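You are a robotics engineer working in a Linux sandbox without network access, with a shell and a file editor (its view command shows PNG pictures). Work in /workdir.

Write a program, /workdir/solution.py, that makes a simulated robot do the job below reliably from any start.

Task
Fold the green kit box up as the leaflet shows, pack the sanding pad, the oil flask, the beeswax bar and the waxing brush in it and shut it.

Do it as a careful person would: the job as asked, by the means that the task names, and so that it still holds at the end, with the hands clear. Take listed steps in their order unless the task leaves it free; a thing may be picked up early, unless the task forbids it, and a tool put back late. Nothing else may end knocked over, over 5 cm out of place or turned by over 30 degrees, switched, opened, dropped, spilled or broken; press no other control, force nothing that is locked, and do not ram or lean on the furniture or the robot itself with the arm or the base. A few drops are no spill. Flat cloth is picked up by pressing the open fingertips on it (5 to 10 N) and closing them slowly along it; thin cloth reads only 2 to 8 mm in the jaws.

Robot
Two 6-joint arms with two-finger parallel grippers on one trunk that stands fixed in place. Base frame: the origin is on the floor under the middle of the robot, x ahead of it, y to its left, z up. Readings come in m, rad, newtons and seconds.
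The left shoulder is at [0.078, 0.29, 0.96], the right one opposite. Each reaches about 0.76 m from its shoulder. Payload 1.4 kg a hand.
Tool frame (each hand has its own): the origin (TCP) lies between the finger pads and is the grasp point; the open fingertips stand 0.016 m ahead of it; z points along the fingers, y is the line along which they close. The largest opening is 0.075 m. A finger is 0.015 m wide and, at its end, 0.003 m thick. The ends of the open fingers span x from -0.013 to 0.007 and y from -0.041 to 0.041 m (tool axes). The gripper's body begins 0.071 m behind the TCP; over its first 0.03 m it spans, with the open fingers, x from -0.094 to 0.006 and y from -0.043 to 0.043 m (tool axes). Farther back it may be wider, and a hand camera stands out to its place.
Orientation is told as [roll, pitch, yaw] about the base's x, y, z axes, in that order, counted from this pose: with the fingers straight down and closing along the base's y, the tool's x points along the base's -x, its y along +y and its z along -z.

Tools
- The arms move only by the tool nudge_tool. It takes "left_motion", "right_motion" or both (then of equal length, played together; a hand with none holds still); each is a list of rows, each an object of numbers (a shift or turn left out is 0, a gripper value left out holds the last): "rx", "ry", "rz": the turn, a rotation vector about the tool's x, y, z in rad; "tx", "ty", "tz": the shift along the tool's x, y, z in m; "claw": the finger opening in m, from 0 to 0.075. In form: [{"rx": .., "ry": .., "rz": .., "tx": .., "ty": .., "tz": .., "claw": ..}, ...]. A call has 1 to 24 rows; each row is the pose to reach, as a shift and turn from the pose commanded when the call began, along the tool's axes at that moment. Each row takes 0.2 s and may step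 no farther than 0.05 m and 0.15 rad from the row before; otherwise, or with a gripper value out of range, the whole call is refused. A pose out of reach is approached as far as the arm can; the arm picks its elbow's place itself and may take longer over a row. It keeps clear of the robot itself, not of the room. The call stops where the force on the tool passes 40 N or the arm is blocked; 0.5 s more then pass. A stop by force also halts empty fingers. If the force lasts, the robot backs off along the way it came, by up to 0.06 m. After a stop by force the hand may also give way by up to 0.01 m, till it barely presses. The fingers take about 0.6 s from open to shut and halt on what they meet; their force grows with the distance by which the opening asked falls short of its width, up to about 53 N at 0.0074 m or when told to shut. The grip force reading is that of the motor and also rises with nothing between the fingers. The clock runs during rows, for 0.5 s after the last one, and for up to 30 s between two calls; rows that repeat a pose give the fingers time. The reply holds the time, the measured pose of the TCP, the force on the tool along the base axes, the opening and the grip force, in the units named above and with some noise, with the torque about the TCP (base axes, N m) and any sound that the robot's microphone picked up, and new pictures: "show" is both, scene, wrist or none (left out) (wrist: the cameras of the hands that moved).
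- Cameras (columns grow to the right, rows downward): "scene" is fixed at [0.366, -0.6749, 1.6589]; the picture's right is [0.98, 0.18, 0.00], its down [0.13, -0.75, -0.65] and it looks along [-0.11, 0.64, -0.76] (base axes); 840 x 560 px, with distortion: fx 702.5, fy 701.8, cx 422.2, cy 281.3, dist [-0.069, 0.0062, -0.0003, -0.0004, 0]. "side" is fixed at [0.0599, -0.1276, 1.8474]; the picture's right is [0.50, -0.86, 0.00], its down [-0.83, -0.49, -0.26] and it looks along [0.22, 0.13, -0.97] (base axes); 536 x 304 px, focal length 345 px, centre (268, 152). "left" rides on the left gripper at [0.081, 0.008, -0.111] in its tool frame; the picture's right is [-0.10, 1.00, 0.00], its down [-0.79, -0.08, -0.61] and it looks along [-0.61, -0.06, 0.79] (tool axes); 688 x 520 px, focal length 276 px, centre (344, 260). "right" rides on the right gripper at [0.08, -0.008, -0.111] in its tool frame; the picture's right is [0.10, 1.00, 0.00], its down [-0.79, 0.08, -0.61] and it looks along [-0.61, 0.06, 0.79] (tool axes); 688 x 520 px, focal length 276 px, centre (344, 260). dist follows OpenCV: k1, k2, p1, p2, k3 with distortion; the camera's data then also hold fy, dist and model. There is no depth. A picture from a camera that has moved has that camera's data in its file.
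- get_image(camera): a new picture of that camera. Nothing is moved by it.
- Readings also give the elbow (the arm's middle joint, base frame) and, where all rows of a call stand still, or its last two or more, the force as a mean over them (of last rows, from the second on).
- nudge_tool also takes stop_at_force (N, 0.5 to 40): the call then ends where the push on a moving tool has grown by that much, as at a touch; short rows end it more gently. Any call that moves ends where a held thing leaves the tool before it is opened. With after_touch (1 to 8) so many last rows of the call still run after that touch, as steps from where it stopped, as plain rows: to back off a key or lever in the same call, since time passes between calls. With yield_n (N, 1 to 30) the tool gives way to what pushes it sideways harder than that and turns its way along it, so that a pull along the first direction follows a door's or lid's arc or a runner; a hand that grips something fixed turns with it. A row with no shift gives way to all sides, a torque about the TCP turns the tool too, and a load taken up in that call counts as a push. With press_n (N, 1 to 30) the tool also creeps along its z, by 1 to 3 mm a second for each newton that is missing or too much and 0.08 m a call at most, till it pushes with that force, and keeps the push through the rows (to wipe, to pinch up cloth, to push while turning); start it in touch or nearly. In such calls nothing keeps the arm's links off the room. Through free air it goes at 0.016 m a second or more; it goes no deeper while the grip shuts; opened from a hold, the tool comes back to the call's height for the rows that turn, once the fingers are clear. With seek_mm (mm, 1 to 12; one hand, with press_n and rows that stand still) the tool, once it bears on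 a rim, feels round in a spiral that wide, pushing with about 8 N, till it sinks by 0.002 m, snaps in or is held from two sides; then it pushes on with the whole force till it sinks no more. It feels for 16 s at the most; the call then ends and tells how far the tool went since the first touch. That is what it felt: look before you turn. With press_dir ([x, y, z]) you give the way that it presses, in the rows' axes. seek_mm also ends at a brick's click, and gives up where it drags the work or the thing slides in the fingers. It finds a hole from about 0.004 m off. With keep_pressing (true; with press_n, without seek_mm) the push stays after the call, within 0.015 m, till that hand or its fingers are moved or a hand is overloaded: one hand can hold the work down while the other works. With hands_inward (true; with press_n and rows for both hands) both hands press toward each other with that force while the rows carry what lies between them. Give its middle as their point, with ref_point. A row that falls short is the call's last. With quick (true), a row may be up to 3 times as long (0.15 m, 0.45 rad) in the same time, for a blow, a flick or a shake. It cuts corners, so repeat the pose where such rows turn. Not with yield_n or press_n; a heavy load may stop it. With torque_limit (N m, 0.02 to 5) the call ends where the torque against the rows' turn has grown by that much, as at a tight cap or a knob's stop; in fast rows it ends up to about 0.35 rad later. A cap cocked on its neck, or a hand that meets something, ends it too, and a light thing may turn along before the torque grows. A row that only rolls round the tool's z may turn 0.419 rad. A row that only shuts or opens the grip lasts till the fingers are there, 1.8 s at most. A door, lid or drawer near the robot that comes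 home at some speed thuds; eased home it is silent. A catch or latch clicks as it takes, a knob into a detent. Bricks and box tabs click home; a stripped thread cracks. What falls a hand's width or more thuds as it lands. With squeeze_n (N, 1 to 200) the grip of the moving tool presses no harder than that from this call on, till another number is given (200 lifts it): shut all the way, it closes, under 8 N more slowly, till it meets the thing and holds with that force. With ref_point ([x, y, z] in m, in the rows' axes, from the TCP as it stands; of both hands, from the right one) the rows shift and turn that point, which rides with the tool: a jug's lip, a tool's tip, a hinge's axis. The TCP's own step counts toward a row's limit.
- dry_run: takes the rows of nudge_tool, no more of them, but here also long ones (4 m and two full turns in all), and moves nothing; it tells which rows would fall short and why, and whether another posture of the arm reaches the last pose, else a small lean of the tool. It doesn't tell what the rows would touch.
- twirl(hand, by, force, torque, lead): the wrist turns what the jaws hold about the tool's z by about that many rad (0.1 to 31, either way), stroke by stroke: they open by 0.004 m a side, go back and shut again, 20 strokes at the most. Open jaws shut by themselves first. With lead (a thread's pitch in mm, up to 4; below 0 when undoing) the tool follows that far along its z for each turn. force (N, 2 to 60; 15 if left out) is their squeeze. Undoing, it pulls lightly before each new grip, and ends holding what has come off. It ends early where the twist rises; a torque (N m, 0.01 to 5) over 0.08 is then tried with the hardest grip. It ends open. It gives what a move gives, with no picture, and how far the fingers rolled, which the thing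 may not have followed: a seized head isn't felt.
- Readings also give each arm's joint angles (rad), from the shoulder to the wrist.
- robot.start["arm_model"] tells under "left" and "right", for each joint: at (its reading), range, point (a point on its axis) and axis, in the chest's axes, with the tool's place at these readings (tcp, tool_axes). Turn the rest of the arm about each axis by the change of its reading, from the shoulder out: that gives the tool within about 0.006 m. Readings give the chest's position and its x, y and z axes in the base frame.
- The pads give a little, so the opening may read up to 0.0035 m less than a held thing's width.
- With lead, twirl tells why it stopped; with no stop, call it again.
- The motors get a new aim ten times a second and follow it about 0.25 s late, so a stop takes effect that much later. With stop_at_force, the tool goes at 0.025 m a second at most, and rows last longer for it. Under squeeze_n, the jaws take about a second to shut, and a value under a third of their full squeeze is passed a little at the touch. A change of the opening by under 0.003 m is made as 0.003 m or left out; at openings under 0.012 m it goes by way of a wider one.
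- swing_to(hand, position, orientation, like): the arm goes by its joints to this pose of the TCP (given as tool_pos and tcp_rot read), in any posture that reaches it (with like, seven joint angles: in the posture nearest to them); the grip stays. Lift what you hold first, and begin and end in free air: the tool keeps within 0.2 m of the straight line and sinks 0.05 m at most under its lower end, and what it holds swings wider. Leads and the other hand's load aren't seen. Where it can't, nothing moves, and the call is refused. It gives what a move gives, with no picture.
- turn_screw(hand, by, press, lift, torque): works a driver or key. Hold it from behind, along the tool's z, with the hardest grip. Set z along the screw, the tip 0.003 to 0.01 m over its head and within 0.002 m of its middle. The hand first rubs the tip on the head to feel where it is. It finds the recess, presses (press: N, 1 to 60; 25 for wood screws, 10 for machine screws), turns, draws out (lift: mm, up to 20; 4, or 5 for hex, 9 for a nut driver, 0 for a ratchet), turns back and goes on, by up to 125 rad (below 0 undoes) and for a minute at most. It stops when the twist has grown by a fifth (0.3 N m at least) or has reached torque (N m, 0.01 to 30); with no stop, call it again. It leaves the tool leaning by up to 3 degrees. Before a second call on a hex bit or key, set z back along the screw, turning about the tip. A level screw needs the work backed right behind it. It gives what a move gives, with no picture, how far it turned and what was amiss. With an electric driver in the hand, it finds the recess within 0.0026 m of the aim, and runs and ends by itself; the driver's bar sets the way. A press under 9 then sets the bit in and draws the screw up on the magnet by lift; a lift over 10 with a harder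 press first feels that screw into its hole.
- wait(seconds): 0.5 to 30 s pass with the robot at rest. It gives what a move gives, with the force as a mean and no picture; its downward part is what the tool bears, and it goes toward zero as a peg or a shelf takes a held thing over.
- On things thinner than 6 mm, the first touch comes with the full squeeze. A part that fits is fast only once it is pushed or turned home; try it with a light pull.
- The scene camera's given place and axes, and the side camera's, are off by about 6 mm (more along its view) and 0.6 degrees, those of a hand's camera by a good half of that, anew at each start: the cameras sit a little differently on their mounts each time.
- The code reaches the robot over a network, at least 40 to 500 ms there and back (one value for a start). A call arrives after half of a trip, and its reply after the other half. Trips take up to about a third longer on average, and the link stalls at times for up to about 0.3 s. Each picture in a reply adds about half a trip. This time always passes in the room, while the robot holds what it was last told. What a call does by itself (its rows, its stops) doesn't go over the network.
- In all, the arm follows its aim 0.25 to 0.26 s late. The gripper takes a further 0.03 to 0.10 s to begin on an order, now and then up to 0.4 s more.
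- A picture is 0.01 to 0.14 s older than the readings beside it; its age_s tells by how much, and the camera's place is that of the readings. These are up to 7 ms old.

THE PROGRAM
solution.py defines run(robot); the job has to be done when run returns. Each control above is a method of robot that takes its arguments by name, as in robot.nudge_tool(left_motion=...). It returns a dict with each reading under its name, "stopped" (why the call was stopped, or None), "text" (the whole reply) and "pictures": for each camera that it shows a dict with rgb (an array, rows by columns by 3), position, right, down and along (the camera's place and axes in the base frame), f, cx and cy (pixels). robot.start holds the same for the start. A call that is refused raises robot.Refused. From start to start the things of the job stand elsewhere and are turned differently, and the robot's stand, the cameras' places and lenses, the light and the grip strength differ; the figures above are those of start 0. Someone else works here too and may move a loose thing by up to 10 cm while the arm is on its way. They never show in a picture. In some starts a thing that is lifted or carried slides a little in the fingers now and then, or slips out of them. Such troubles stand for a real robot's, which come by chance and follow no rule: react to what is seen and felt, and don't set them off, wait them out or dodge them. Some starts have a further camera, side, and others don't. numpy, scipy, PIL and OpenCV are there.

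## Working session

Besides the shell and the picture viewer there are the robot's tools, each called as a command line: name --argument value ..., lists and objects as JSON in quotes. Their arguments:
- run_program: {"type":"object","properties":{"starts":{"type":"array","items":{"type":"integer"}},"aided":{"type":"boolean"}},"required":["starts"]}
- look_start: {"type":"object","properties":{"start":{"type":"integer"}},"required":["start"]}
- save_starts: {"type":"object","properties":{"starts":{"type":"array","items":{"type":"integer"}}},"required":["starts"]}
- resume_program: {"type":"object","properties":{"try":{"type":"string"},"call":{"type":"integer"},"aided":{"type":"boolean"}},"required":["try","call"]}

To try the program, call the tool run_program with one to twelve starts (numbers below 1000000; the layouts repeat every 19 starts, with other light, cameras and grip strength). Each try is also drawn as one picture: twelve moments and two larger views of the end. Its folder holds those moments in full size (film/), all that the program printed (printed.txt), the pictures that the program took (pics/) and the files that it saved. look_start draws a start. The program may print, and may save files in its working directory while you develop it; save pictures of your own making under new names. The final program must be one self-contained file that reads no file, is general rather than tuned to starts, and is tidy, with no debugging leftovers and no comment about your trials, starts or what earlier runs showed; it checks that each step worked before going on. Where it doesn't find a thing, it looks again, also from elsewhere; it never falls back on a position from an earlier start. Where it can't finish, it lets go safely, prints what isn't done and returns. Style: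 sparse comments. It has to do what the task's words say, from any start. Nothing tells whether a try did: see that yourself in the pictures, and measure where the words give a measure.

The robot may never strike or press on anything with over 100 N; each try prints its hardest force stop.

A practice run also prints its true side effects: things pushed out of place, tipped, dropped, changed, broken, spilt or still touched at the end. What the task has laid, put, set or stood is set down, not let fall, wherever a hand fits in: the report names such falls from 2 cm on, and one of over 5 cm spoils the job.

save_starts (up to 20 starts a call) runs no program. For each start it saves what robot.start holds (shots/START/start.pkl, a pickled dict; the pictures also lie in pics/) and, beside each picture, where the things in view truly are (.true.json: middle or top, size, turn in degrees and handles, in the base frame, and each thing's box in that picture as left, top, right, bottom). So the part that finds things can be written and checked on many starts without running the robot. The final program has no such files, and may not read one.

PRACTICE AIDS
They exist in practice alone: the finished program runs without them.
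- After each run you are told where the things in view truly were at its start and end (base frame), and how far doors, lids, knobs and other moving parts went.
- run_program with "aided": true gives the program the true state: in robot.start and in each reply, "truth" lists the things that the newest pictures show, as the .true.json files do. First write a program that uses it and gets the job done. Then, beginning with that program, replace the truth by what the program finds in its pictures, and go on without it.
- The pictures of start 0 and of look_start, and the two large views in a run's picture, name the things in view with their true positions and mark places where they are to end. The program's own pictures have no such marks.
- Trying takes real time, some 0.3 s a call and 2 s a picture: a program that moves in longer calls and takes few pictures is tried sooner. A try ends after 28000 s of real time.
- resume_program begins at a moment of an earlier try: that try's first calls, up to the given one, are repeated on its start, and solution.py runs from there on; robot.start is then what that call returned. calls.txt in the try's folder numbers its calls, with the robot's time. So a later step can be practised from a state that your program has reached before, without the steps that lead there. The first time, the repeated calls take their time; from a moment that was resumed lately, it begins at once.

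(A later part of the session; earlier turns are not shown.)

```bash
cd /workdir && wc -c src/*.py && cat mk.sh && cat src/job.py && cat src/dev.py
```

```text
  5762 src/arm.py
  3886 src/box.py
  1503 src/caldata.py
  9726 src/dev.py
 19804 src/eye.py
 25694 src/fold.py
  2282 src/geo.py
  6602 src/items.py
  7013 src/job.py
  3177 src/kin.py
   351 src/p1.py
   130 src/p2.py
 16575 src/pack.py
  5374 src/place.py
 19131 src/rig.py
 11206 src/shut.py
  8303 src/survey.py
146519 total
#!/bin/bash
cd /workdir; for f in kin arm box geo eye items rig survey fold place $(ls src | grep -E '^(pack|shut|job)\.py' | sed 's/.py//' | awk '{a[$0]=1} END{split("pack shut job",o); for(i=1;i<4;i++) if(a[o[i]]) print o[i]}') dev "$@"; do cat src/$f.py; done > solution.py; python3 -m py_compile solution.py


# ---------------------------------------------------------------- the job
ON_BASE = [('base', spot) for spot in ((0, -0.03), (0, 0.03), (0, -0.05), (0, 0.05), (0, 0), (0.04, 0), (-0.04, 0))]
ON_LID = [('lid', spot) for spot in ((0.02, 0), (0, 0), (0.02, 0.03), (0.02, -0.03), (0.05, 0), (-0.015, 0))]
ON_FLAT = [('lid', (0.09, 0)), ('lid', (0.04, 0))] + ON_BASE
SHUT_TRIES = 9
WING_PLACES = (0, 0.015, -0.015)
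FLAP_PLACES = (0, 0.025, -0.025, 0.048, -0.048)


def any_angle(name, top=130, least=-12):
    return [{name: angle} for angle in range(least, top, 3)]


def persist(rig, what, done, action, check, tries=6):
    """Repeats an action till the check shows that it has worked."""
    for rig.tries in range(tries):
        if done():
            return
        try:
            action()
        except Setback as why:
            say('SETBACK', why)
            rig.clear()
        check()
    if not done():
        raise Trouble(f'could not {what}')


def lift_panel(rig, name, places, holds):
    persist(rig, 'lift the ' + name, lambda: rig.box.angles[name] > (14 if rig.tries < 2 else 9), lambda: peel(rig, [name], places, holds),
            lambda: inspect(rig, [any_angle(name, 60)]), 8)


def fold_panel(rig, name, top, enough, places, holds):
    def action():
        if rig.box.angles[name] < 9:
            peel(rig, [name], places, holds)
        else:
            fold_over(rig, name, top + 3 * rig.tries, places, holds)

    def check():
        inspect(rig, [any_angle(name)] + [any_angle(ear, 12, -39) for ear in ears_of(name)])
    lift_panel(rig, name, places, holds)
    persist(rig, 'fold the ' + name, lambda: rig.box.angles[name] > enough - 2 * max(0, rig.tries - 1), action, check)


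def far_first(rig, part):
    return sorted((f'left {part}', f'right {part}'), key=lambda name: -rig.box.frames[name][0, 3])


def get_ready(rig):
    pictures = [rig.sight.prepare(name, data) for name, data in rig.robot.start['pictures'].items()]
    if find_box(rig, pictures) < 0.6:
        seek_box(rig)
    rig.leaflet = find_leaflet(rig, pictures)
    for hand in HANDS:
        rig.travel(hand, home_pose(hand))
    rig.look('scene', 'side')
    for hand in HANDS:
        calibrate(rig, hand)
        if hand == 'right':
            find_items(rig, ITEMS)
        rig.travel(hand, home_pose(hand))
    ys = np.r_[rim(rig.box)[:, 1], [F[1, 3] for F in rig.items.values()]]
    rig.span = ys.min(), ys.max()


def lift_inner_wall(rig):
    persist(rig, 'lift the inner wall', lambda: total_of(rig, FRONT) > (13 if rig.tries < 2 else 9), lambda: peel(rig, FRONT[1:], [0, 0.012, -0.012], ON_BASE),
            lambda: inspect(rig, [[{'wall top': angle / 3, 'inner wall': angle * 2 / 3} for angle in range(-6, 70, 3)]]), 8)


def fold_side(rig, name):
    fold_panel(rig, name, 153, 80, (0, 0.03, -0.03, 0.055, -0.055), ON_BASE)


def fold_sides(rig):
    names = far_first(rig, 'side')[::1 if rig.box.pose[0, 3] < 0.42 else -1]
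    for name in names:
        fold_side(rig, name)
        square_up(rig)
    for name in names:
        fold_side(rig, name)


def fold_ears(rig, end):
    for name in far_first(rig, end + ' ear')[::-1]:
        persist(rig, 'fold the ' + name, lambda: rig.box.angles[name] > 76, lambda: fold_ear(rig, name, ON_FLAT), lambda: inspect(rig, [any_angle(name, least=-39)]), 4)


def fold_front(rig):
    shapes = [dict(zip(FRONT, angles)) for angles in product(range(0, 91, 10), (8, 25, 45), range(15, 100, 12))] + [{name: LOCKED[name] for name in FRONT}]

    def check():
        if rig.clicks < 2:
            inspect(rig, [shapes] + [any_angle(name, 140, 45) for name in ('left front ear', 'right front ear', *SIDES)])
    lift_inner_wall(rig)
    persist(rig, 'fold the front wall', lambda: total_of(rig, FRONT) > 262, lambda: roll_front(rig, ON_BASE), check, 5)


def fold_back(rig):
    def check():
        inspect(rig, [any_angle('back wall', 60), any_angle('flap', 60)])
    for name in far_first(rig, 'wing'):
        lift_panel(rig, name, WING_PLACES, ON_BASE)
    lift_panel(rig, 'flap', FLAP_PLACES, ON_BASE)
    persist(rig, 'raise the back wall', lambda: rig.box.angles['back wall'] > 9, lambda: raise_back(rig, ON_BASE), check)
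    persist(rig, 'lay the lid back', lambda: rig.box.angles['back wall'] < 21.5 + 2 * rig.tries, lambda: lay_back(rig, ON_BASE), check)


def fold_lid(rig):
    """The hand that holds the lid may brush a wing outward, and such a wing would come down on the tray's rim."""
    wings = far_first(rig, 'wing')
    for _ in range(3):
        for name in wings:
            fold_panel(rig, name, 170, 85, WING_PLACES, ON_LID)
        fold_panel(rig, 'flap', 100, 42, FLAP_PLACES, ON_LID)
        let_go(rig)
        for hand in HANDS:
            rig.travel(hand, home_pose(hand))
        inspect(rig, [any_angle('back wall', 60)])
        for name in wings:
            look_at_folds(rig, rig.worker, [name], [])
            inspect(rig, [any_angle(name, 110, 56)])
        if min(rig.box.angles[name] for name in wings) > 85:
            break


def free_back_wall(rig, least):
    """Back ears that have been brushed outward would jam the back wall."""
    for name in ('left back ear', 'right back ear'):
        def check():
            inspect(rig, [any_angle(name, 110, 50)])
        check()
        with suppress(Trouble):
            persist(rig, 'turn the ' + name + ' in', lambda: rig.box.angles[name] > (79 if rig.tries else least), lambda: fold_ear(rig, name, (), 102), check, 3)


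def shut_box(rig):
    def action():
        tries = rig.tries
        if total_of(rig, BACK) > 164 and tries % 4:
            return press_lid(rig)
        if total_of(rig, BACK) < 140:
            square_up(rig)
        if rig.box.angles['back wall'] < 35:
            free_back_wall(rig, 90 if tries else 83)
        rig.tries = tries
        shut_lid(rig)
    rig.items = {}
    persist(rig, 'shut the lid', lambda: total_of(rig, BACK) > 178, action, lambda: see_lid(rig), SHUT_TRIES)


def place_tray(rig):
    make_room(rig)
    square_up(rig)


JOB = (('finding the things', get_ready), ('lifting the inner wall', lift_inner_wall), ('the sides', fold_sides), ('the front ears', partial(fold_ears, end='front')),
       ('the front wall', fold_front), ('laying the box straight', place_tray), ('the back ears', partial(fold_ears, end='back')), ('the back wall', fold_back),
       ('the wings and the flap', fold_lid), ('packing', pack), ('shutting the lid', shut_box))


def attempt(rig, stage, tries=3):
    for left in reversed(range(tries)):
        try:
            return stage(rig)
        except Setback as why:
            say('SETBACK in stage', why)
            if not left:
                raise
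            rig.clear()


def run(robot):
    rig = Rig(robot)
    for done, (_, stage) in enumerate(JOB):
        try:
            attempt(rig, stage)
        except Exception as why:
            print(f'Stopped: {why}. Not done: ' + ', '.join(what for what, _ in JOB[done:]) + '.')
            return rig.clear()

import pickle, base64, zlib, time
np.set_printoptions(precision=1, suppress=True, linewidth=170)
LOG = None
def say(*a): print(*a, file=LOG, flush=True) if LOG else print(*a)
def short(n): return ''.join(w[0] for w in n.split()) if ' ' in n else n[:2]
EDGE = {(372, 185): .165}
class Spy:
    def __init__(self, robot, g): self.robot, self.g, self.start, self.Refused = robot, g, robot.start, robot.Refused; self.cmd = {h: g.arms[h].cmd for h in HANDS}
    def get_image(self, **k): r = self.robot.get_image(**k); self.g.seen(r); return r
    def wait(self, **k): r = self.robot.wait(**k); self.g.seen(r); return r
    def swing_to(self, **k):
        r = self.robot.swing_to(**k); self.g.seen(r); h = k['hand']; say('  SWING', h, r['stopped'])
        self.cmd[h] = read_pose({h + '_tool_pos': k['position'], h + '_tcp_rot': k['orientation']}, h); return r
    def nudge_tool(self, **k):
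        rows = {h: [(self.cmd[h] @ frame(expm([w['r' + c] for c in 'xyz']), [w['t' + c] for c in 'xyz']), w.get('claw')) for w in k[h + '_motion']] for h in HANDS if h + '_motion' in k}
        r = self.robot.nudge_tool(**k); self.g.seen(r)
        for h in rows: self.cmd[h] = read_pose(r, h) if r['stopped'] else rows[h][-1][0]
        self.g.record.append(dict(call=self.g.calls, rows=rows, opt={a: b for a, b in k.items() if 'motion' not in a}, reply={a: b for a, b in r.items() if a != 'pictures'}))
        if r['stopped']:
            self.cmd = {h: read_pose(r, h) for h in HANDS}
            say('  STOPPED', r['stopped'])
            for h in rows: say('  STOP call', self.g.calls, h, 'rows', len(rows[h]), 'q', deg(ik(h, read_pose(r, h))[0]), 'last', deg(ik(h, rows[h][-1][0])[0]))
        return r
def dump(g):
    d = {k: v for k, v in g.__dict__.items() if k not in ('robot', 'reply', 'arms', 'sight', 'holding', 'log', 'record')}
    s = g.holding
    d.update(arm_dicts={h: dict(a.__dict__) for h, a in g.arms.items()}, sight_dict={k: v for k, v in g.sight.__dict__.items() if k not in ('arms', 'known', 'last', 'lenses')}, hold_state=s and (s.T, s.claw, s.push, s.point))
    return pickle.dumps(d)
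def restore(g, data):
    g.__dict__.update(pickle.loads(data))
    g.arms = {h: Arm.__new__(Arm) for h in HANDS}; g.sight = Sight.__new__(Sight)
    g.sight.__dict__.update(g.__dict__.pop('sight_dict'), arms=g.arms, known=(None, None), lenses={h: Lens(h, dict(f=276, cx=344, cy=260, rgb=np.zeros((520, 688), bool))) for h in HANDS})
    for k, v in dict(items={}, wanted=None, carrying=None, worker='right', span=None).items(): g.__dict__.setdefault(k, v)
    for h, d in g.__dict__.pop('arm_dicts').items(): g.arms[h].__dict__.update(d, x=g.sight.x[Sight.PARTS[h]])
    s = g.__dict__.pop('hold_state'); g.holding = s and Step(*s)
    return g
class DevRig(Rig):
    parts = 1; verbose = True; blind = False; help = False; tries = 0; dice = np.random.default_rng(0)
    def __init__(self, robot, state=None):
        self.calls = 0; self.true = dict.fromkeys(PANELS, 0.0); self.things = {}; self.log = []
        if state: restore(self, zlib.decompress(base64.b64decode(state))); self.clicks = 0; self.reply = robot.start
        else: Rig.__init__(self, robot)
        self.record = []; self.robot = Spy(robot, self)
        self.calls -= 1; self.seen(robot.start)
    def mark(self, name):
        open(f'ck_{name}_{self.calls}.txt', 'w').write(base64.b64encode(zlib.compress(dump(self))).decode())
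        say('MARK', name, self.calls, 't', self.time, self.status())
        if name in ('packed', 'shut') and 'green kit box' in self.things: say('ITEMS', *[(k.split()[1], (apply(inv(self.true_pose()), t['centre']) * 1000).round()) for k, t in self.things.items() if k in ITEMS])
    def seen(self, r):
        self.calls += 1; self.time = r.get('time', getattr(self, 'time', 0))
        if 'click' in r['text'] or 'thud' in r['text']: say('  SOUND', [l for l in r['text'].split('\n') if 'click' in l or 'thud' in l])
        for x in r.get('truth') or []:
            if 'now' in x: self.true[x['name'][14:].replace('lid wing', 'wing').replace('lid flap', 'flap')] = x['now']
            else: self.things[x['name']] = x
        t = {x['name'][14:]: x for x in r.get('truth') or []}
        if 'back wall' not in t and not self.sight.tipped and 'centre' in t.get('lid flap', {}):
            b = rad(np.arange(0, 92, 0.5)); l, f = rad(self.true['lid']), rad(self.true['flap']); B = self.true_pose(); c = apply(inv(B), t['lid flap']['centre'])
            z = 0.0015 + .053 * np.sin(b) + .1378 * np.sin(b + l) + .0222 * np.sin(b + l + f); y = -.0741 - .053 * np.cos(b) - .1378 * np.cos(b + l) - .0222 * np.cos(b + l + f)
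            self.true['back wall'] = deg(b[np.argmin((z - c[2]) ** 2 + (y - c[1]) ** 2)])
    def true_pose(self):
        b = self.things['green kit box']
        return frame(turn(EZ, b['yaw'] + 180), (*b['centre'][:2], TABLE))
    def peek(self):
        self.sight.expect({k: v for k, v in self.true.items() if k != 'base'}, 1.0)
        if self.blind: B = self.true_pose(); self.sight.x[56:59] = B[0, 3], B[1, 3], np.arctan2(B[1, 0], B[0, 0])
    def status(self):
        if 'green kit box' not in self.things: return ''
        b = self.things['green kit box']
        return ' '.join(f'{short(k)}={v:.0f}' for k, v in self.true.items() if abs(v) > 1.5) + f" | {b['centre'][0]:.3f} {b['centre'][1]:.3f} {b['yaw']:.0f}" + (f" tilt {b['tilt']}" if b['tilt'] else '')
    def belief(self):
        b = self.box
        return ' '.join(f'{short(k)}={v:.0f}' for k, v in b.angles.items() if abs(v) > 1.5) + f" | {b.pose[0, 3]:.3f} {b.pose[1, 3]:.3f} {deg(wrap(self.sight.x[58] + np.pi)):.0f}"
    def trace(self, h, s):
        if self.verbose:
            a = self.arms[h]; B = self.box.pose[:3, :3]
            want = ' '.join(f'{short(k)}:{v:.0f}' for k, v in s.box.angles.items() if abs(v - self.box.angles[k]) > 2) if s.box else ''
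            say(f'   {self.calls} {h[0]} {want} err', (apply(a.pose, s.point) - apply(s.T, s.point)) @ B * 1000, 'load', a.load(a.spring - a.q) @ B, f'w {a.width * 1000:.0f}/{-1 if s.claw is None else s.claw * 1000:.0f} g {a.grip:.0f}', self.status())
    def held_state(self):
        if self.holder:
            a = self.arms[self.holder]; say('   holder', self.holder, 'tip err', (apply(a.pose, self.holding.point) - apply(self.holding.T, self.holding.point)) * 1000, 'load', a.load(a.spring - a.q), 'F', a.force)
    def planned(self, hand, what, option, cost, steps_of):
        tight = {}; reach = 0; self.held_state()
        for s in steps_of(option):
            c, q = self.reach_cost(hand, s.T); reach = max(reach, c); self.room_cost(hand, s, q, self.spheres(other(hand)))
            for k, v in self.tight.items(): tight[k] = min(v, tight.get(k, 1))
        say(f'{hand[0]} {what}', str(option).replace('np.float64', ''), f'cost {cost:.1f} reach {reach:.1f}', {k: round(v * 1000) for k, v in tight.items() if v < 0})
    def pictures(self, *cams):
        out = Rig.pictures(self, *cams)
        for i, p in enumerate(out): self.log.append(dict(cam=p.camera, call=self.calls - len(out) + 1 + i, state=zlib.compress(dump(self))))
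        return out
    def look(self, *cams):
        tips = {h: apply(inv(self.box.pose), tip_of(self.arms[h].pose)) for h in cams if h in HANDS}
        f = max(self.sight.fit(picture) for picture in self.pictures(*cams))
        say(f'  {self.calls} look', *cams, f'{f:.2f}', *[(apply(inv(self.box.pose), tip_of(self.arms[h].pose)) - t) * 1000 for h, t in tips.items()], self.errors())
        return f > 0.6
    def errors(self):
        if 'green kit box' not in self.things: return ''
        B = self.true_pose(); b = self.box
        return ('' if self.sight.tipped else f'pose {(b.pose[:2, 3] - B[:2, 3]) * 1000} {deg(wrap(self.sight.x[58] - np.arctan2(B[1, 0], B[0, 0]))):.1f} ') + ' '.join(f'{short(k)}:{b.angles[k]:.0f}/{v:.0f}' for k, v in self.true.items() if abs(v - b.angles[k]) > 3.5)
    def checked(self, choices, margin, views):
        b = self.box
        bad = [n for c in choices for n in c[0] if abs(sum(self.true[k] - b.angles[k] for k in c[0])) > 8]
        say('=>', self.calls, self.status(), f'|| m {margin:.0f} v{views}', self.errors(), 'BADEST' if bad else '')
        if bad and self.help: self.sight.expect({n: self.true[n] for n in bad}, 3)
    def spotted(self, found, hand):
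        out = []
        for k, F in found.items():
            t = self.things.get(k)
            if t and 'green kit box' in self.things:
                D = inv(frame(turn(EZ, t['yaw']), t['centre'])) @ self.true_pose() @ inv(self.box.pose) @ F
                out.append(f"{k.split()[1]} {(D[:2, 3] * 1000).round()} {(deg(np.arctan2(D[1, 0], D[0, 0])) + 90) % (360 if 'flask' in k else 180) - 90:.0f}" + (f" tilt {t['tilt']}" if t.get('tilt') else ''))
        say(f'  {self.calls} see', hand[0], *out)
    def true_slip(self, name, F):
        t = self.things.get(name)
        return '' if not t or 'green kit box' not in self.things else apply(inv(F) @ self.box.pose @ inv(self.true_pose()), t['centre']) * 1000
    def travel(self, h, T, claw=None):
        Rig.travel(self, h, T, claw)
        if self.travel_cost > 12: say(f'  TRAVEL {h} cost {self.travel_cost:.0f}')
    def snap(self, *cams): self.pictures(*cams)
def run(robot):
    global LOG
    LOG = open('log.txt', 'w')
    g = DevRig(robot, STATE)
    try: play(g)
    except Trouble as e: say('TROUBLE', e); print('TROUBLE', e)
    except Exception:
        import traceback; say('CRASH', traceback.format_exc())
    finally:
        say('END', g.calls, g.time, g.status())
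        pickle.dump(g.log, open('log.pkl', 'wb')); pickle.dump((g.record, {h: a.__dict__ for h, a in g.arms.items()}), open('record.pkl', 'wb'))
STATE = None
```

```bash
cd /workdir && cat src/survey.py && cat src/eye.py
```

```text
# ---------------------------------------------------------------- getting to know the place
ALL_CAMERAS = ('scene', 'side') + HANDS
DEPTH = 0.375  # of the table, in front of the leaflet


def find_box(rig, pictures):
    sight = rig.sight
    sight.locate([(picture, sight.camera(picture.camera)) for picture in pictures])
    return max([sight.fit(picture) for picture in sorted(pictures, key=lambda picture: picture.camera in HANDS)])


def seek_box(rig):
    rig.clear()
    for spot in ((0.4, 0.15), (0.4, 0), (0.45, 0.25)):
        if find_box(rig, rig.pictures(*ALL_CAMERAS)) > 0.6:
            return
        look_at(rig, 'left', (*spot, TABLE))
    raise Trouble('the box is not to be seen')


def find_leaflet(rig, pictures):
    """The pose of the leaflet, from the line along which table turns into paper; just behind the blank if that isn't seen."""
    cell, length = 0.004, 105
    near = rig.box.pose[0, 3] + 0.05
    grid = np.stack(np.meshgrid(np.arange(0, 0.3, cell), np.arange(-0.45, 0.45, cell), [0], indexing='ij'), -1)[:, :, 0]
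    best = (0.08, frame(turn(EY, 33), (rim(rig.box)[:, 0].max() + 0.02, rig.box.pose[1, 3], TABLE)))
    for yaw in range(-12, 13):
        F = frame(turn(EZ, yaw), (near, rig.box.pose[1, 3], TABLE))
        votes, weights = 0, 0.2
        for picture in pictures:
            uv = picture.project(rig.sight.camera(picture.camera), apply(F, grid.reshape(-1, 3))).reshape(*grid.shape[:2], 2)
            red, green, blue = (sample(picture.rgb[..., i], uv) + 5 for i in range(3))
            pale, clear = blue / np.maximum(red, green), sample(picture.clear, uv)
            weight = clear[4:] * clear[:-4] * (1 if picture.camera == 'scene' else 0.3)
            votes += weight * np.clip(np.minimum(np.log(blue[4:] / blue[:-4]), 2 * (pale[4:] - pale[:-4])), -0.1, 0.3)
            weights += weight
        score = cv2.blur(votes / weights, (length, 3), borderType=cv2.BORDER_CONSTANT) * (1 - grid[2:-2, :, 0])
        i, j = np.unravel_index(score.argmax(), score.shape)
        if score[i, j] > best[0]:
            best = score[i, j], frame(turn(EZ, yaw) @ turn(EY, 33), apply(F, grid[i + 2, j]))
    return best[1]


def viewing(hand, target, option, aside=-0.01):
    swing, lean, roll, distance = option
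    way = BASES[hand] - target
    R = turn(EZ, deg(np.arctan2(way[1], way[0])) + swing) @ turn(EY, lean) @ turn(EZ, 180 - swing + roll) @ DOWN
    return at_point(R, target, (aside, 0, distance))


def look_at(rig, hand, target, poorness=lambda C: 0.0, distances=(0.08, 0.12, 0.17)):
    """Brings the hand's camera over the target, where its view is the least poor."""
    arm, options = rig.arms[hand], []
    for option in product((0, 35, -35), (0, 17, 34, 50), (0, 40, -40, 80, -80), distances):
        T = viewing(hand, np.array(target), option, 0.02)
        if rig.reach_cost(hand, T)[0] < 3:
            effort = 4 * np.linalg.norm(T[:3, 3] - arm.pose[:3, 3]) + 0.4 * np.linalg.norm(logm(T[:3, :3].T @ arm.pose[:3, :3]))
            options.append((effort + poorness(T @ arm.camera_mount()) + rig.tries * rig.dice.random(), T))
    T, _ = rig.choose(hand, options, lambda T: [Step(T, OPEN)], rig.spheres(other(hand)), free=True)
    if T is not None:
        rig.travel(hand, T, OPEN)


def look_at_folds(rig, hand, names, before):
    """Goes to where the edges in the picture tell most about these folds, away from the places that it has looked from."""
    box, lens, rival = rig.box, rig.sight.lenses[hand], rig.spheres(other(hand))[0]
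    moved = [name for name in NAMES if set(names) & set(lineage(name))]

    def poorness(C):
        pts, _, across, owner = visible_edges(lens, C, box, moved)
        rays = (pts - C[:3, 3])[:, None] * np.linspace(0.2, 1, 9)[:, None] + C[:3, 3]
        free = gaps_between(np.c_[rays.reshape(-1, 3), np.full(rays.size // 3, 0.015)], rival).reshape(-1, 9).min(1) > 0
        shifts = edge_slopes(lens, C, box, pts, across, owner, False)[free][:, [8 + NAMES.index(name) for name in names]]
        telling = np.minimum(1, (2 * shifts) ** 2).sum(0).min()
        return 30 / (2 + telling) + sum(6 * np.exp(-(np.linalg.norm(C[:3, 3] - place) / 0.08) ** 2) for place in before)
    look_at(rig, hand, np.mean([apply(box.frames[name], PANELS[name].outline.mean(0)) for name in names], 0), poorness, (0.07, 0.11))


def inspect(rig, choices, sure=4.5):
    """Measures some folds, from further places till the pictures leave no doubt. Each choice is a list of guesses."""
    names, seen, before, hand = [name for guesses in choices for name in guesses[0]], [], [], rig.worker
    for left in (3, 2, 1, 0):
        rig.sight.loosen(0.002)
        pictures = rig.sight.aligned(rig.pictures(hand, *([] if seen else ['scene'])), names)
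        seen += pictures
        margin = min([rig.sight.decide(seen, guesses) for guesses in choices]) if seen else 0
        if margin > sure or not left:
            break
        before.append(rig.sight.camera(hand)[:3, 3])
        if left == 2 and not seen:
            seek_box(rig)
        if left == 1 and not rig.holder:
            hand = other(hand)
        look_at_folds(rig, hand, names, before)
    for picture in pictures:
        rig.sight.fit(picture)
    rig.checked(choices, margin, len(before))


def see_items(rig, hand, names, slant=1.45):
    """Notes and gives the poses of those items that the hand's camera shows well from where it is."""
    picture, found = rig.pictures(hand)[0], {}
    rig.sight.fit(picture)
    eye = rig.sight.camera(hand)[:3, 3]
    for name, (fit, pose) in spot_items(rig.sight, picture, names).items():
        packed = name in rig.items and name != rig.wanted and is_packed(rig, name)
        if fit > (0.55 if packed else 0.38) and np.linalg.norm(eye - pose[:3, 3]) < min(0.42, slant * (eye[2] - TABLE)):
            found[name] = pose @ ITEMS[name].reversed if packed and pose[:3, 0] @ rig.items[name][:3, 0] < 0 else pose
    rig.items.update(found)
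    rig.spotted(found, hand)
    return found


def look_down_at(rig, hand, spot):
    if hand != rig.worker:
        rig.park(rig.worker)
    rig.worker = hand
    look_at(rig, hand, spot, lambda C: 20 * (1 + unit(spot - C[:3, 3])[2]) + 20 * abs(C[2, 3] - TABLE - 0.26))


def find_items(rig, names):
    """Looks for the items from near by: where they last were, where the fixed cameras show them, then all over the table."""
    missing = list(names)

    def spots():
        yield from (rig.items[name][:3, 3] for name in list(missing) if name in missing and name in rig.items)
        yield np.array([0.42, -0.2, TABLE])
        for hand in HANDS:
            rig.travel(hand, home_pose(hand))
        for picture in rig.pictures('scene', 'side'):
            yield from (pose[:3, 3] for name, (_, pose) in spot_items(rig.sight, picture, list(missing)).items() if name in missing)
        yield rig.box.pose[:3, 3]
        yield from (np.array([x, y, TABLE]) for y, x in product((-0.25, -0.05, 0.15, -0.42, 0.35), (0.62, 0.3, 0.46)))

    if rig.items and missing:
        for name in see_items(rig, rig.worker, missing):
            missing.remove(name)
    for spot in spots() if missing else ():
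        look_down_at(rig, HANDS[int(spot[1] < 0.05)], spot)
        for name in see_items(rig, rig.worker, missing, 1.45 + 0.6 * (spot[0] > 0.6)):
            missing.remove(name)
        if not missing:
            return
    if missing:
        raise Trouble('could not find the ' + ', the '.join(missing))


def calibrate(rig, hand):
    """The hand looks at the blank in several postures, which shows how far its readings are off."""
    s = 1 if hand == 'left' else -1
    for spot, wish in (((0, -0.03), (0, 0, 0)), ((0, -0.08), (-50 * s, 35, -70 * s)), ((0, -0.03), (0, 35, 0)), ((0, 0), (55 * s, 35, 80 * s)), ((0, -0.03), (0, 12, 95 * s))):
        target = apply(rig.box.pose, (*spot, 0))
        options = [(((np.array(change) / (25, 10, 25, 0.03)) ** 2).sum(), np.r_[wish, 0.11] + change)
                   for change in product((0, 25, -25), (0, 10, 20), (0, 25, -25), (0, 0.04))]
        option, _ = rig.choose(hand, options, lambda o: [Step(viewing(hand, target, o), OPEN)], rig.spheres(other(hand)), 12, True)
        if option is not None:
            rig.travel(hand, viewing(hand, target, option), OPEN)
            rig.look(hand)


# ---------------------------------------------------------------- pictures
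GREEN = 0.09


def cam_pose(data):
    u, _, v = np.linalg.svd(np.c_[data['right'], data['down'], data['along']])
    return frame(u @ v, data['position'])


class Lens:
    def __init__(self, camera, data):
        self.camera = camera
        self.focal = np.array([data['f'], data.get('fy', data['f'])])
        self.centre = np.array([data['cx'], data['cy']]) - 0.5
        self.dist = np.array(data.get('dist', np.zeros(5)), float)
        self.clear = np.ones(np.shape(data['rgb'])[:2], np.float32)
        if camera in HANDS:
            self.clear[345:, 140:580] = 0

    def project(self, C, pts):
        q = (np.asarray(pts) - C[:3, 3]) @ C[:3, :3]
        x, y = (q[:, :2] / np.maximum(q[:, 2:], 1e-3)).T
        r2, k = np.minimum(x * x + y * y, 2.0), self.dist
        scale = 1 + k[0] * r2 + k[1] * r2 * r2
        return np.c_[x * scale + 2 * k[2] * x * y + k[3] * (r2 + 2 * x * x), y * scale + k[2] * (r2 + 2 * y * y) + 2 * k[3] * x * y] * self.focal + self.centre

    def on_plane(self, C, uv, z):
        flat = cv2.undistortPoints(((np.asarray(uv, float) - self.centre) / self.focal).reshape(-1, 1, 2), np.eye(3), self.dist)[:, 0]
        rays = np.c_[flat, np.ones(len(flat))] @ C[:3, :3].T
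        return C[:3, 3] + rays * ((z - C[2, 3]) / np.minimum(rays[:, 2], -1e-6))[:, None]

    def hide(self, C, spheres, margin):
        depth = (spheres[:, :3] - C[:3, 3]) @ C[:3, 2]
        reach = np.linalg.norm(spheres[:, :3] - C[:3, 3], axis=1)
        for uv, r, d, far in zip(self.project(C, spheres[:, :3]), spheres[:, 3] + margin, depth, reach):
            if d > max(1.2 * r, 0.4 * far):
                cv2.circle(self.clear, tuple(int(a) for a in uv), int(self.focal[0] * r * far / d / np.sqrt(d * d - r * r)) + 1, 0, -1)


class Picture(Lens):
    def __init__(self, camera, data):
        super().__init__(camera, data)
        self.rgb = cv2.GaussianBlur(np.asarray(data['rgb'], np.float32), (0, 0), 0.7)
        red, green, blue = self.rgb.transpose(2, 0, 1)
        self.green = (green - np.maximum(red, 0.85 * blue)) / (cv2.GaussianBlur(green + red, (0, 0), 5) + 10)


def sample(image, uv, outside=0.0):
    return map_coordinates(image, [uv[..., 1], uv[..., 0]], order=1, cval=outside)


# ---------------------------------------------------------------- the box's edges in a picture
NAMES = list(PANELS)
SLOTS = [np.array([(32 * s, 65.5), (32 * s, 69.8), (68.3 * s, 69.8), (68.3 * s, 65.5)]) / 1000 for s in (1, -1)]


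def within(outline, point):
    return cv2.pointPolygonTest(np.float32(outline[:, :2]), (float(point[0]), float(point[1])), False) >= 0


def cut_edges():
    """Points along the card's cut edges, their outward directions (both in their panel's frame) and their panels."""
    flats = [apply(panel.flat, panel.outline) for panel in PANELS.values()]
    found = []
    for index, outline in list(enumerate(flats)) + [(0, np.c_[slot, np.full(4, CARD / 2)]) for slot in SLOTS]:
        own, hole = inv(PANELS[NAMES[index]].flat), outline is not flats[index]
        for a, b in zip(outline, np.roll(outline, -1, 0)):
            length = np.linalg.norm(b - a)
            out = np.cross(b - a, EZ) / length
            out *= -1 if within(outline, (a + b) / 2 + 0.0005 * out) != hole else 1
            for t in np.linspace(0.004, length - 0.004, int(length / 0.006)):
                p = a + (b - a) * t / length
                tab = NAMES[index] == 'inner wall' and out[1] > 0.9 and 0.031 < abs(p[0]) < 0.069
                if hole or not (tab or any(within(flat, p + 0.0012 * out) for flat in flats)):
                    found.append((apply(own, p), own[:3, :3] @ out, index))
    return map(np.array, zip(*found))


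def lineage(name):
    return [] if name is None else lineage(PANELS[name].parent) + [name]


EDGE_AT, EDGE_OUT, EDGE_PANEL = cut_edges()
CARRIES = np.array([[hinge in lineage(name) for hinge in NAMES[1:]] for name in NAMES])
SOLIDS = [np.vstack([panel.outline + EZ * s * CARD / 3 for s in (1, -1)]) for panel in PANELS.values()]
HULLS = [ConvexHull(panel.outline[:, :2]).equations for panel in PANELS.values()]


def first_hit(box, eye, pts, owner):
    """How far along the rays to the points (1: at the point) they meet a panel other than their own."""
    hit = np.full(len(pts), np.inf)
    for index, F in enumerate(box.frames.values()):
        start, rays = (eye - F[:3, 3]) @ F[:3, :3], (pts - eye) @ F[:3, :3]
        t = (np.sign(start[..., 2]) * CARD / 3 - start[..., 2]) / (rays[:, 2] + 1e-12)
        inside = ((start[..., :2] + t[:, None] * rays[:, :2]) @ HULLS[index][:, :2].T + HULLS[index][:, 2]).max(1) < 0
        hit = np.where(inside & (t > 0) & (owner != index), np.minimum(hit, t), hit)
    return hit


def visible_edges(picture, C, box, panels=None):
    """Where green card should end in the picture: the points, their pixels, the outward directions there, and their panels."""
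    pick = np.isin(EDGE_PANEL, [NAMES.index(name) for name in panels or NAMES])
    owner, eye = EDGE_PANEL[pick], C[:3, 3]
    F = np.array(list(box.frames.values()))[owner]
    pts = np.einsum('nij,nj->ni', F[:, :3, :3], EDGE_AT[pick]) + F[:, :3, 3]
    out = np.einsum('nij,nj->ni', F[:, :3, :3], EDGE_OUT[pick])
    face = F[:, :3, 2] * np.sign(((eye - pts) * F[:, :3, 2]).sum(1))[:, None]
    pts += face * CARD / 2
    uv = picture.project(C, pts)
    along = picture.project(C, pts + 0.001 * np.cross(out, face)) - uv
    across = np.c_[along[:, 1], -along[:, 0]] / (np.linalg.norm(along, axis=1)[:, None] + 1e-9)
    per_mm = ((picture.project(C, pts + 0.001 * out) - uv) * across).sum(1)
    across *= np.sign(per_mm)[:, None]
    cut = ((picture.project(C, pts - CARD * face) - uv) * across).sum(1)
    step = out * np.minimum(0.002 / (np.abs(per_mm) + 1e-9), 0.01)[:, None]
    seen = (first_hit(box, eye, pts - step, owner) > 1) & (np.abs(per_mm) > 0.2) & (np.linalg.norm(along, axis=1) > 0.15)
    seen &= (first_hit(box, eye, pts + step, owner) > np.where(cut > 1.3, 1, 99)) & ((pts - eye) @ C[:3, 2] > 0.03)
    seen &= (sample(picture.clear, uv + 4 * across) > 0.99) & (sample(picture.clear, uv - 4 * across) > 0.99)
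    return pts[seen], uv[seen], across[seen], owner[seen]


def find_edges(picture, uv, across, reach):
    """The offset from each pixel, within its reach, at which the green ends; NaN where it doesn't."""
    offsets = np.arange(-int(np.max(reach, initial=0)) - 2.5, int(np.max(reach, initial=0)) + 3, 0.5)
    at = uv[:, None] + offsets[:, None] * across[:, None]
    green = sample(picture.green, at)
    drop = (green[:, :-4] - green[:, 4:]) * (green[:, :-4] > GREEN / 2) * (green[:, 4:] < 0.7 * green[:, :-4]) * (sample(picture.clear, at[:, 4:]) > 0.99)
    share = np.abs(offsets[2:-2]) / (np.reshape(reach, (-1, 1)) + 0.5)
    best = np.clip((np.minimum(drop, 0.12 + 0.1 * drop) * (1 - 0.5 * share) * (share <= 1)).argmax(1), 3, len(offsets) - 8)
    rows = np.arange(len(uv))[:, None]
    peak = (green[:, :-4] - green[:, 4:])[rows, best[:, None] + np.arange(-3, 4)].clip(1e-3) ** 3
    offset = offsets[2:-2][best] + peak @ np.arange(-1.5, 2, 0.5) / peak.sum(1)
    return np.where(drop[rows[:, 0], best] > 0.05, offset, np.nan)


def support(picture, box):
    """By how much the picture bears out a box of this shape."""
    C = box.pose @ picture.view
    pts, uv, across, _ = visible_edges(picture, C, box)
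    spread = 0.7 + 0.0015 * picture.focal[0] / ((pts - C[:3, 3]) @ C[:3, 2])
    miss = find_edges(picture, uv, across, 2 * spread + 1)
    return (np.nan_to_num(np.exp(-0.5 * (miss / spread) ** 2)) - 0.35).sum()


def coverage(picture, box):
    """The green area that the box's shape takes up in the picture, less the area that it takes up without green."""
    C, mask = picture.pose, np.zeros(picture.green.shape, np.uint8)
    for F, solid in zip(box.frames.values(), SOLIDS):
        pts = apply(F, solid)
        if ((pts - C[:3, 3]) @ C[:3, 2]).min() > 0.01:
            cv2.fillConvexPoly(mask, cv2.convexHull(np.int32(8 * picture.project(C, pts))), 1, shift=3)
    return cv2.mean(picture.greenness, mask)[0] * cv2.countNonZero(mask) * picture.pixel ** 2


def edge_slopes(picture, C, box, pts, across, owner, tipped):
    """How the edges shift in the picture with the camera's pose, the box's pose and its folds."""
    q = (pts - C[:3, 3]) @ C[:3, :3]
    own = np.c_[across, -(across * q[:, :2]).sum(1) / q[:, 2]] * picture.focal[0] / q[:, 2:]
    world = own @ C[:3, :3].T
    F = np.array(list(box.frames.values()))[1:]
    folds = -np.einsum('nhi,hi->nh', np.cross(pts[:, None] - F[:, :3, 3], world[:, None]), F[:, :3, 1]) * (CARRIES[owner] * 1 - tipped * (np.array(NAMES[1:]) == 'back wall')) * rad(1)
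    return np.c_[np.cross(own, q), -own, world[:, :2], np.cross(pts - box.pose[:3, 3], world)[:, 2], folds]


def fingertip(picture, uv):
    """The pixel of a fingertip that stands out against the green near uv, or None."""
    zoom, half = 4, 16
    grid = np.stack(np.meshgrid(*2 * [np.arange(-half, half, 1 / zoom)]), -1) + uv
    green = sample(picture.green, grid)
    around = np.median(green[:6 * zoom])
    count, parts = cv2.connectedComponents(np.uint8(green < (around + np.percentile(green[-3 * zoom:], 10)) / 2))
    if around < GREEN or count != 2 or not parts[-1].any() or parts[0].any() or parts[:half * zoom, [0, -1]].any():
        return None
    top = parts.any(1).argmax()
    return np.array([grid[top:top + 2 * zoom][parts[top:top + 2 * zoom] > 0][:, 0].mean(), grid[top, 0, 1]])


def twist(v):
    return frame(expm(v[:3]), v[3:6])


def box_at(v, tipped):
    """Tipped: the lid lies on the table, and what the back wall's crease has kept lifts the tray."""
    pose, angles = frame(expm(EZ * v[2]), (v[0], v[1], TABLE)), dict(zip(NAMES, np.r_[0, v[3:]]))
    return Box(pose @ LINKS['back wall'] @ bend(-angles['back wall'] * tipped) @ inv(LINKS['back wall']), angles)


class Sight:
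    """One running estimate of both arms' calibration, the fixed cameras' mounts, and the box's pose and folds."""
    PARTS = {'left': slice(0, 22), 'right': slice(22, 44), 'scene': slice(44, 50), 'side': slice(50, 56)}
    BOX = 56
    tipped = False

    def __init__(self, arms, pictures):
        self.arms = arms
        self.mounts = {name: cam_pose(data) for name, data in pictures.items() if name not in HANDS}
        self.lenses = {hand: Lens(hand, pictures[hand]) for hand in HANDS}
        self.x = np.r_[PRIOR_MEAN, PRIOR_MEAN, np.zeros(12 + 2 + len(NAMES))]
        self.cov = np.diag(np.r_[PRIOR_SD, PRIOR_SD, ([0.008] * 3 + [0.006, 0.006, 0.012]) * 2, 0.02, 0.02, 0.06, np.full(len(NAMES) - 1, 0.1)] ** 2)
        self.known = None, None
        for hand in HANDS:
            arms[hand].x = self.x[self.PARTS[hand]]

    @property
    def box(self):
        key = np.r_[self.x[self.BOX:], self.tipped]
        if not np.array_equal(self.known[0], key):
            self.known = key, box_at(key[:-1], self.tipped)
        return self.known[1]

    def expect(self, angles, doubt=3.0):
        for name, angle in angles.items():
            i = self.BOX + 2 + NAMES.index(name)
            self.x[i], self.cov[i], self.cov[:, i] = angle, 0, 0
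            self.cov[i, i] = doubt ** 2

    def doubt(self, names, by):
        i = [self.BOX + 2 + NAMES.index(name) for name in names]
        self.cov[i, i] += by ** 2

    def loosen(self, shift):
        """Allows for the box having shifted by about so much, and its loose panels having stirred."""
        angles = self.box.angles
        self.doubt([name for name in NAMES if name not in LOCKED and any(angles[link] > 5 for link in lineage(name))], min(3, 400 * shift))
        self.cov[self.BOX:self.BOX + 3, self.BOX:self.BOX + 3] += np.diag([1, 1, 50]) * shift ** 2

    def drift(self, hand):
        """A new posture brings errors of its own."""
        i = self.PARTS[hand].start + np.arange(10, 16)
        self.cov[i, i] += np.repeat([0.0006, 0.0005], 3) ** 2

    def camera(self, name, x=None):
        x = (self.x if x is None else x)[self.PARTS[name]]
        if name not in HANDS:
            return self.mounts[name] @ twist(x)
        arm = self.arms[name]
        return arm.true_pose(arm.q, arm.lag, x) @ arm.camera_mount(x)

    def slopes(self, name, measure):
        base = measure(self.x)
        out = np.zeros((len(base), len(self.x)))
        for i in np.arange(len(self.x))[self.PARTS[name]]:
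            out[:, i] = (measure(self.x + 1e-5 * (np.arange(len(self.x)) == i)) - base) / 1e-5
        return out

    def prepare(self, name, data):
        picture, C = Picture(name, data), self.camera(name)
        for hand, arm in self.arms.items():
            spheres = arm_spheres(hand, arm.pose, arm.width, arm.q)
            picture.hide(C, spheres[SETBACK < 0.1] if hand == name else spheres, 0.005 if hand == name else 0.015)
        picture.greenness = np.clip(2 * picture.green / GREEN - 1, -1, 1) * picture.clear
        picture.pose, picture.pixel = C, np.linalg.norm(self.box.pose[:3, 3] - C[:3, 3]) / picture.focal[0]
        picture.shake = 0.4 + 0.4 * np.linalg.norm(self.arms[name].strain) if name in HANDS else 0.05 + 0.4 * (self.box.angles['front wall'] > 45)
        return picture

    def see_fingers(self, picture):
        arm = self.arms[picture.camera]
        for side in (1, -1) if arm.width > 0.03 else (0,) if arm.width < 0.001 else ():
            def pixel(x):
                return picture.project(arm.camera_mount(x[self.PARTS[arm.hand]]), [APEX + [0, side * (arm.width / 2 + APEX_Y), 0]])[0]
            uv = fingertip(picture, pixel(self.x))
            if uv is not None:
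                H, miss = self.slopes(arm.hand, pixel), uv - pixel(self.x)
                weight = np.linalg.inv(H @ self.cov @ H.T + np.eye(2))
                if miss @ weight @ miss < 14:
                    self.x += self.cov @ H.T @ weight @ miss
                    self.cov -= self.cov @ H.T @ weight @ H @ self.cov

    def fit(self, picture, panels=None, commit=True):
        """Lays the box's edges onto the picture; where most of them are found there, the estimate takes that up."""
        C0 = self.camera(picture.camera)

        def offset(x):
            D = inv(C0) @ self.camera(picture.camera, x)
            return np.r_[logm(D[:3, :3]), D[:3, 3]]
        H = np.vstack([self.slopes(picture.camera, offset), np.eye(len(self.x))[self.BOX:]])
        prior = H @ self.cov @ H.T
        prior[:6, :6] += np.diag(np.repeat([0.004, 0.001], 3) * picture.shake) ** 2
        z, info = np.zeros(len(H)), np.linalg.inv(prior)
        for scale in 3 * 0.62 ** np.arange(8):
            C, box = C0 @ twist(z), box_at(self.x[self.BOX:] + z[6:], self.tipped)
            pts, uv, across, owner = visible_edges(picture, C, box, panels)
            if len(pts) < 15:
                return 0.0
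            J = edge_slopes(picture, C, box, pts, across, owner, self.tipped)
            reach = np.clip(scale * np.sqrt(((J @ prior) * J).sum(1)), 3, 60)
            miss = find_edges(picture, uv, across, reach)
            ok = np.isfinite(miss)
            noise = 1.0 + 0.0005 * picture.focal[0] / ((pts[ok] - C[:3, 3]) @ C[:3, 2])
            goal = miss[ok] + J[ok] @ z
            for width in (0.6, 0.3, 0.2):
                weight = 1 / (noise ** 2 + (0.3 * reach[ok]) ** 2) / (1 + ((goal - J[ok] @ z) / (width * reach[ok] + 0.5 * noise)) ** 2) ** 2
                cov = np.linalg.inv(info + (J[ok].T * weight) @ J[ok])
                z = cov @ (J[ok].T * weight) @ goal
        found = (np.abs(goal - J[ok] @ z) < noise).sum() / len(pts)
        picture.view = inv(box_at(self.x[self.BOX:] + z[6:], self.tipped).pose) @ C0 @ twist(z)
        if found > 0.6 and commit:
            gain = self.cov @ H.T @ info
            self.x += gain @ z
            self.cov -= gain @ (prior - cov) @ gain.T
            self.cov = (self.cov + self.cov.T) / 2
        return found

    def aligned(self, pictures, names):
        """The pictures in which the box is found by the panels that these folds don't move."""
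        still = [name for name in NAMES if not set(names) & set(lineage(name))]
        return [picture for picture in pictures if self.fit(picture, still, commit=False) > 0.6]

    def decide(self, pictures, guesses):
        """Takes up the guess at some folds that the pictures bear out best, and tells by how much it beats any that is unlike it."""
        box = self.box
        angles = np.array([list(guess.values()) for guess in guesses])
        scores = np.array([sum(support(picture, box.folded(guess)) for picture in pictures) for guess in guesses])
        best = np.argmax(scores - np.minimum(2, np.abs(angles - [box.angles[name] for name in guesses[0]]).sum(1) / 15))
        self.expect(guesses[best], 2.5)
        return scores[best] - scores[np.abs((angles - angles[best]).sum(1)) > 10].max()

    def match_outline(self, pictures, guesses):
        """Takes up the guess at some folds, and the pose near by, with which the box covers the green in the pictures best."""
        angles, start = self.box.angles, self.x[self.BOX:self.BOX + 3].copy()

        def score(pose, guess):
            box = Box(frame(expm(EZ * pose[2]), (*pose[:2], TABLE)), {**angles, **guess})
            return sum(coverage(picture, box) for picture in pictures) - 0.2 * np.linalg.norm((pose - start)[:2]) ** 2

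        def settled(guess, pose, scales):
            best = score(pose, guess)
            for scale in scales:
                for step in np.vstack([np.eye(3), -np.eye(3)]) * [0.001, 0.001, 0.007] * scale:
                    while (trial := score(pose + step, guess)) > best:
                        best, pose = trial, pose + step
            return best, guess, pose

        ranked = sorted(guesses, key=lambda guess: -score(start, guess))
        _, guess, pose = max((settled(guess, start, (20, 8)) for guess in ranked[:4] + guesses[::-5]), key=lambda trial: trial[0])
        ranked = sorted(guesses, key=lambda guess: -score(pose, guess))
        _, guess, pose = max((settled(guess, pose, (4, 4, 1.5)) for guess in ranked[:4]), key=lambda trial: trial[0])
        self.x[self.BOX:self.BOX + 3] = pose
        self.expect(guess, 4)
        self.loosen(0.004)

    def locate(self, pictures):
        """Searches the whole table for the box, folded as it is thought to be."""
        cell, pad = 0.005, 70
        xs, ys = np.arange(-pad, 110 + pad) * cell + 0.15, np.arange(-pad, 170 + pad) * cell - 0.3
        box = self.box.moved(np.eye(4))
        pts = np.vstack([apply(box.frames[name], [(x, y, 0) for x in np.arange(p.low[0] + 0.004, p.high[0], 0.02) for y in np.arange(p.low[1] + 0.004, p.high[1], 0.02)
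                                                 if within(p.outline, (x, y))]) for name, p in PANELS.items()])
        level = np.round(pts[:, 2] / 0.015).astype(int)
        layers = {}
        for k in set(level):
            grid = np.stack(np.meshgrid(xs, ys, [TABLE + CARD + 0.015 * k], indexing='ij'), -1).reshape(-1, 3)
            votes = [sample(np.clip(picture.green / GREEN - 1, -1, 0.5) * picture.clear, picture.project(C, grid)) * (0.4 if picture.camera in HANDS else 1)
                     for picture, C in pictures]
            layers[k] = sum(votes).reshape(len(xs), len(ys))
        best = (-np.inf,)
        for yaw in rad(np.arange(0, 360, 3)):
            cells = np.round(pts @ expm(EZ * yaw).T / cell).astype(int) + pad
            score = sum(layers[k][i:i + 110, j:j + 170] for k, (i, j, _) in zip(level, cells))
            i, j = np.unravel_index(score.argmax(), score.shape)
            best = max(best, (score[i, j], xs[pad + i], ys[pad + j], yaw))
        self.x[self.BOX:self.BOX + 3] = best[1:]
        self.loosen(0.012)


APEX, APEX_Y = np.array([0.004, 0, TIP_Z]), 0.0024
```

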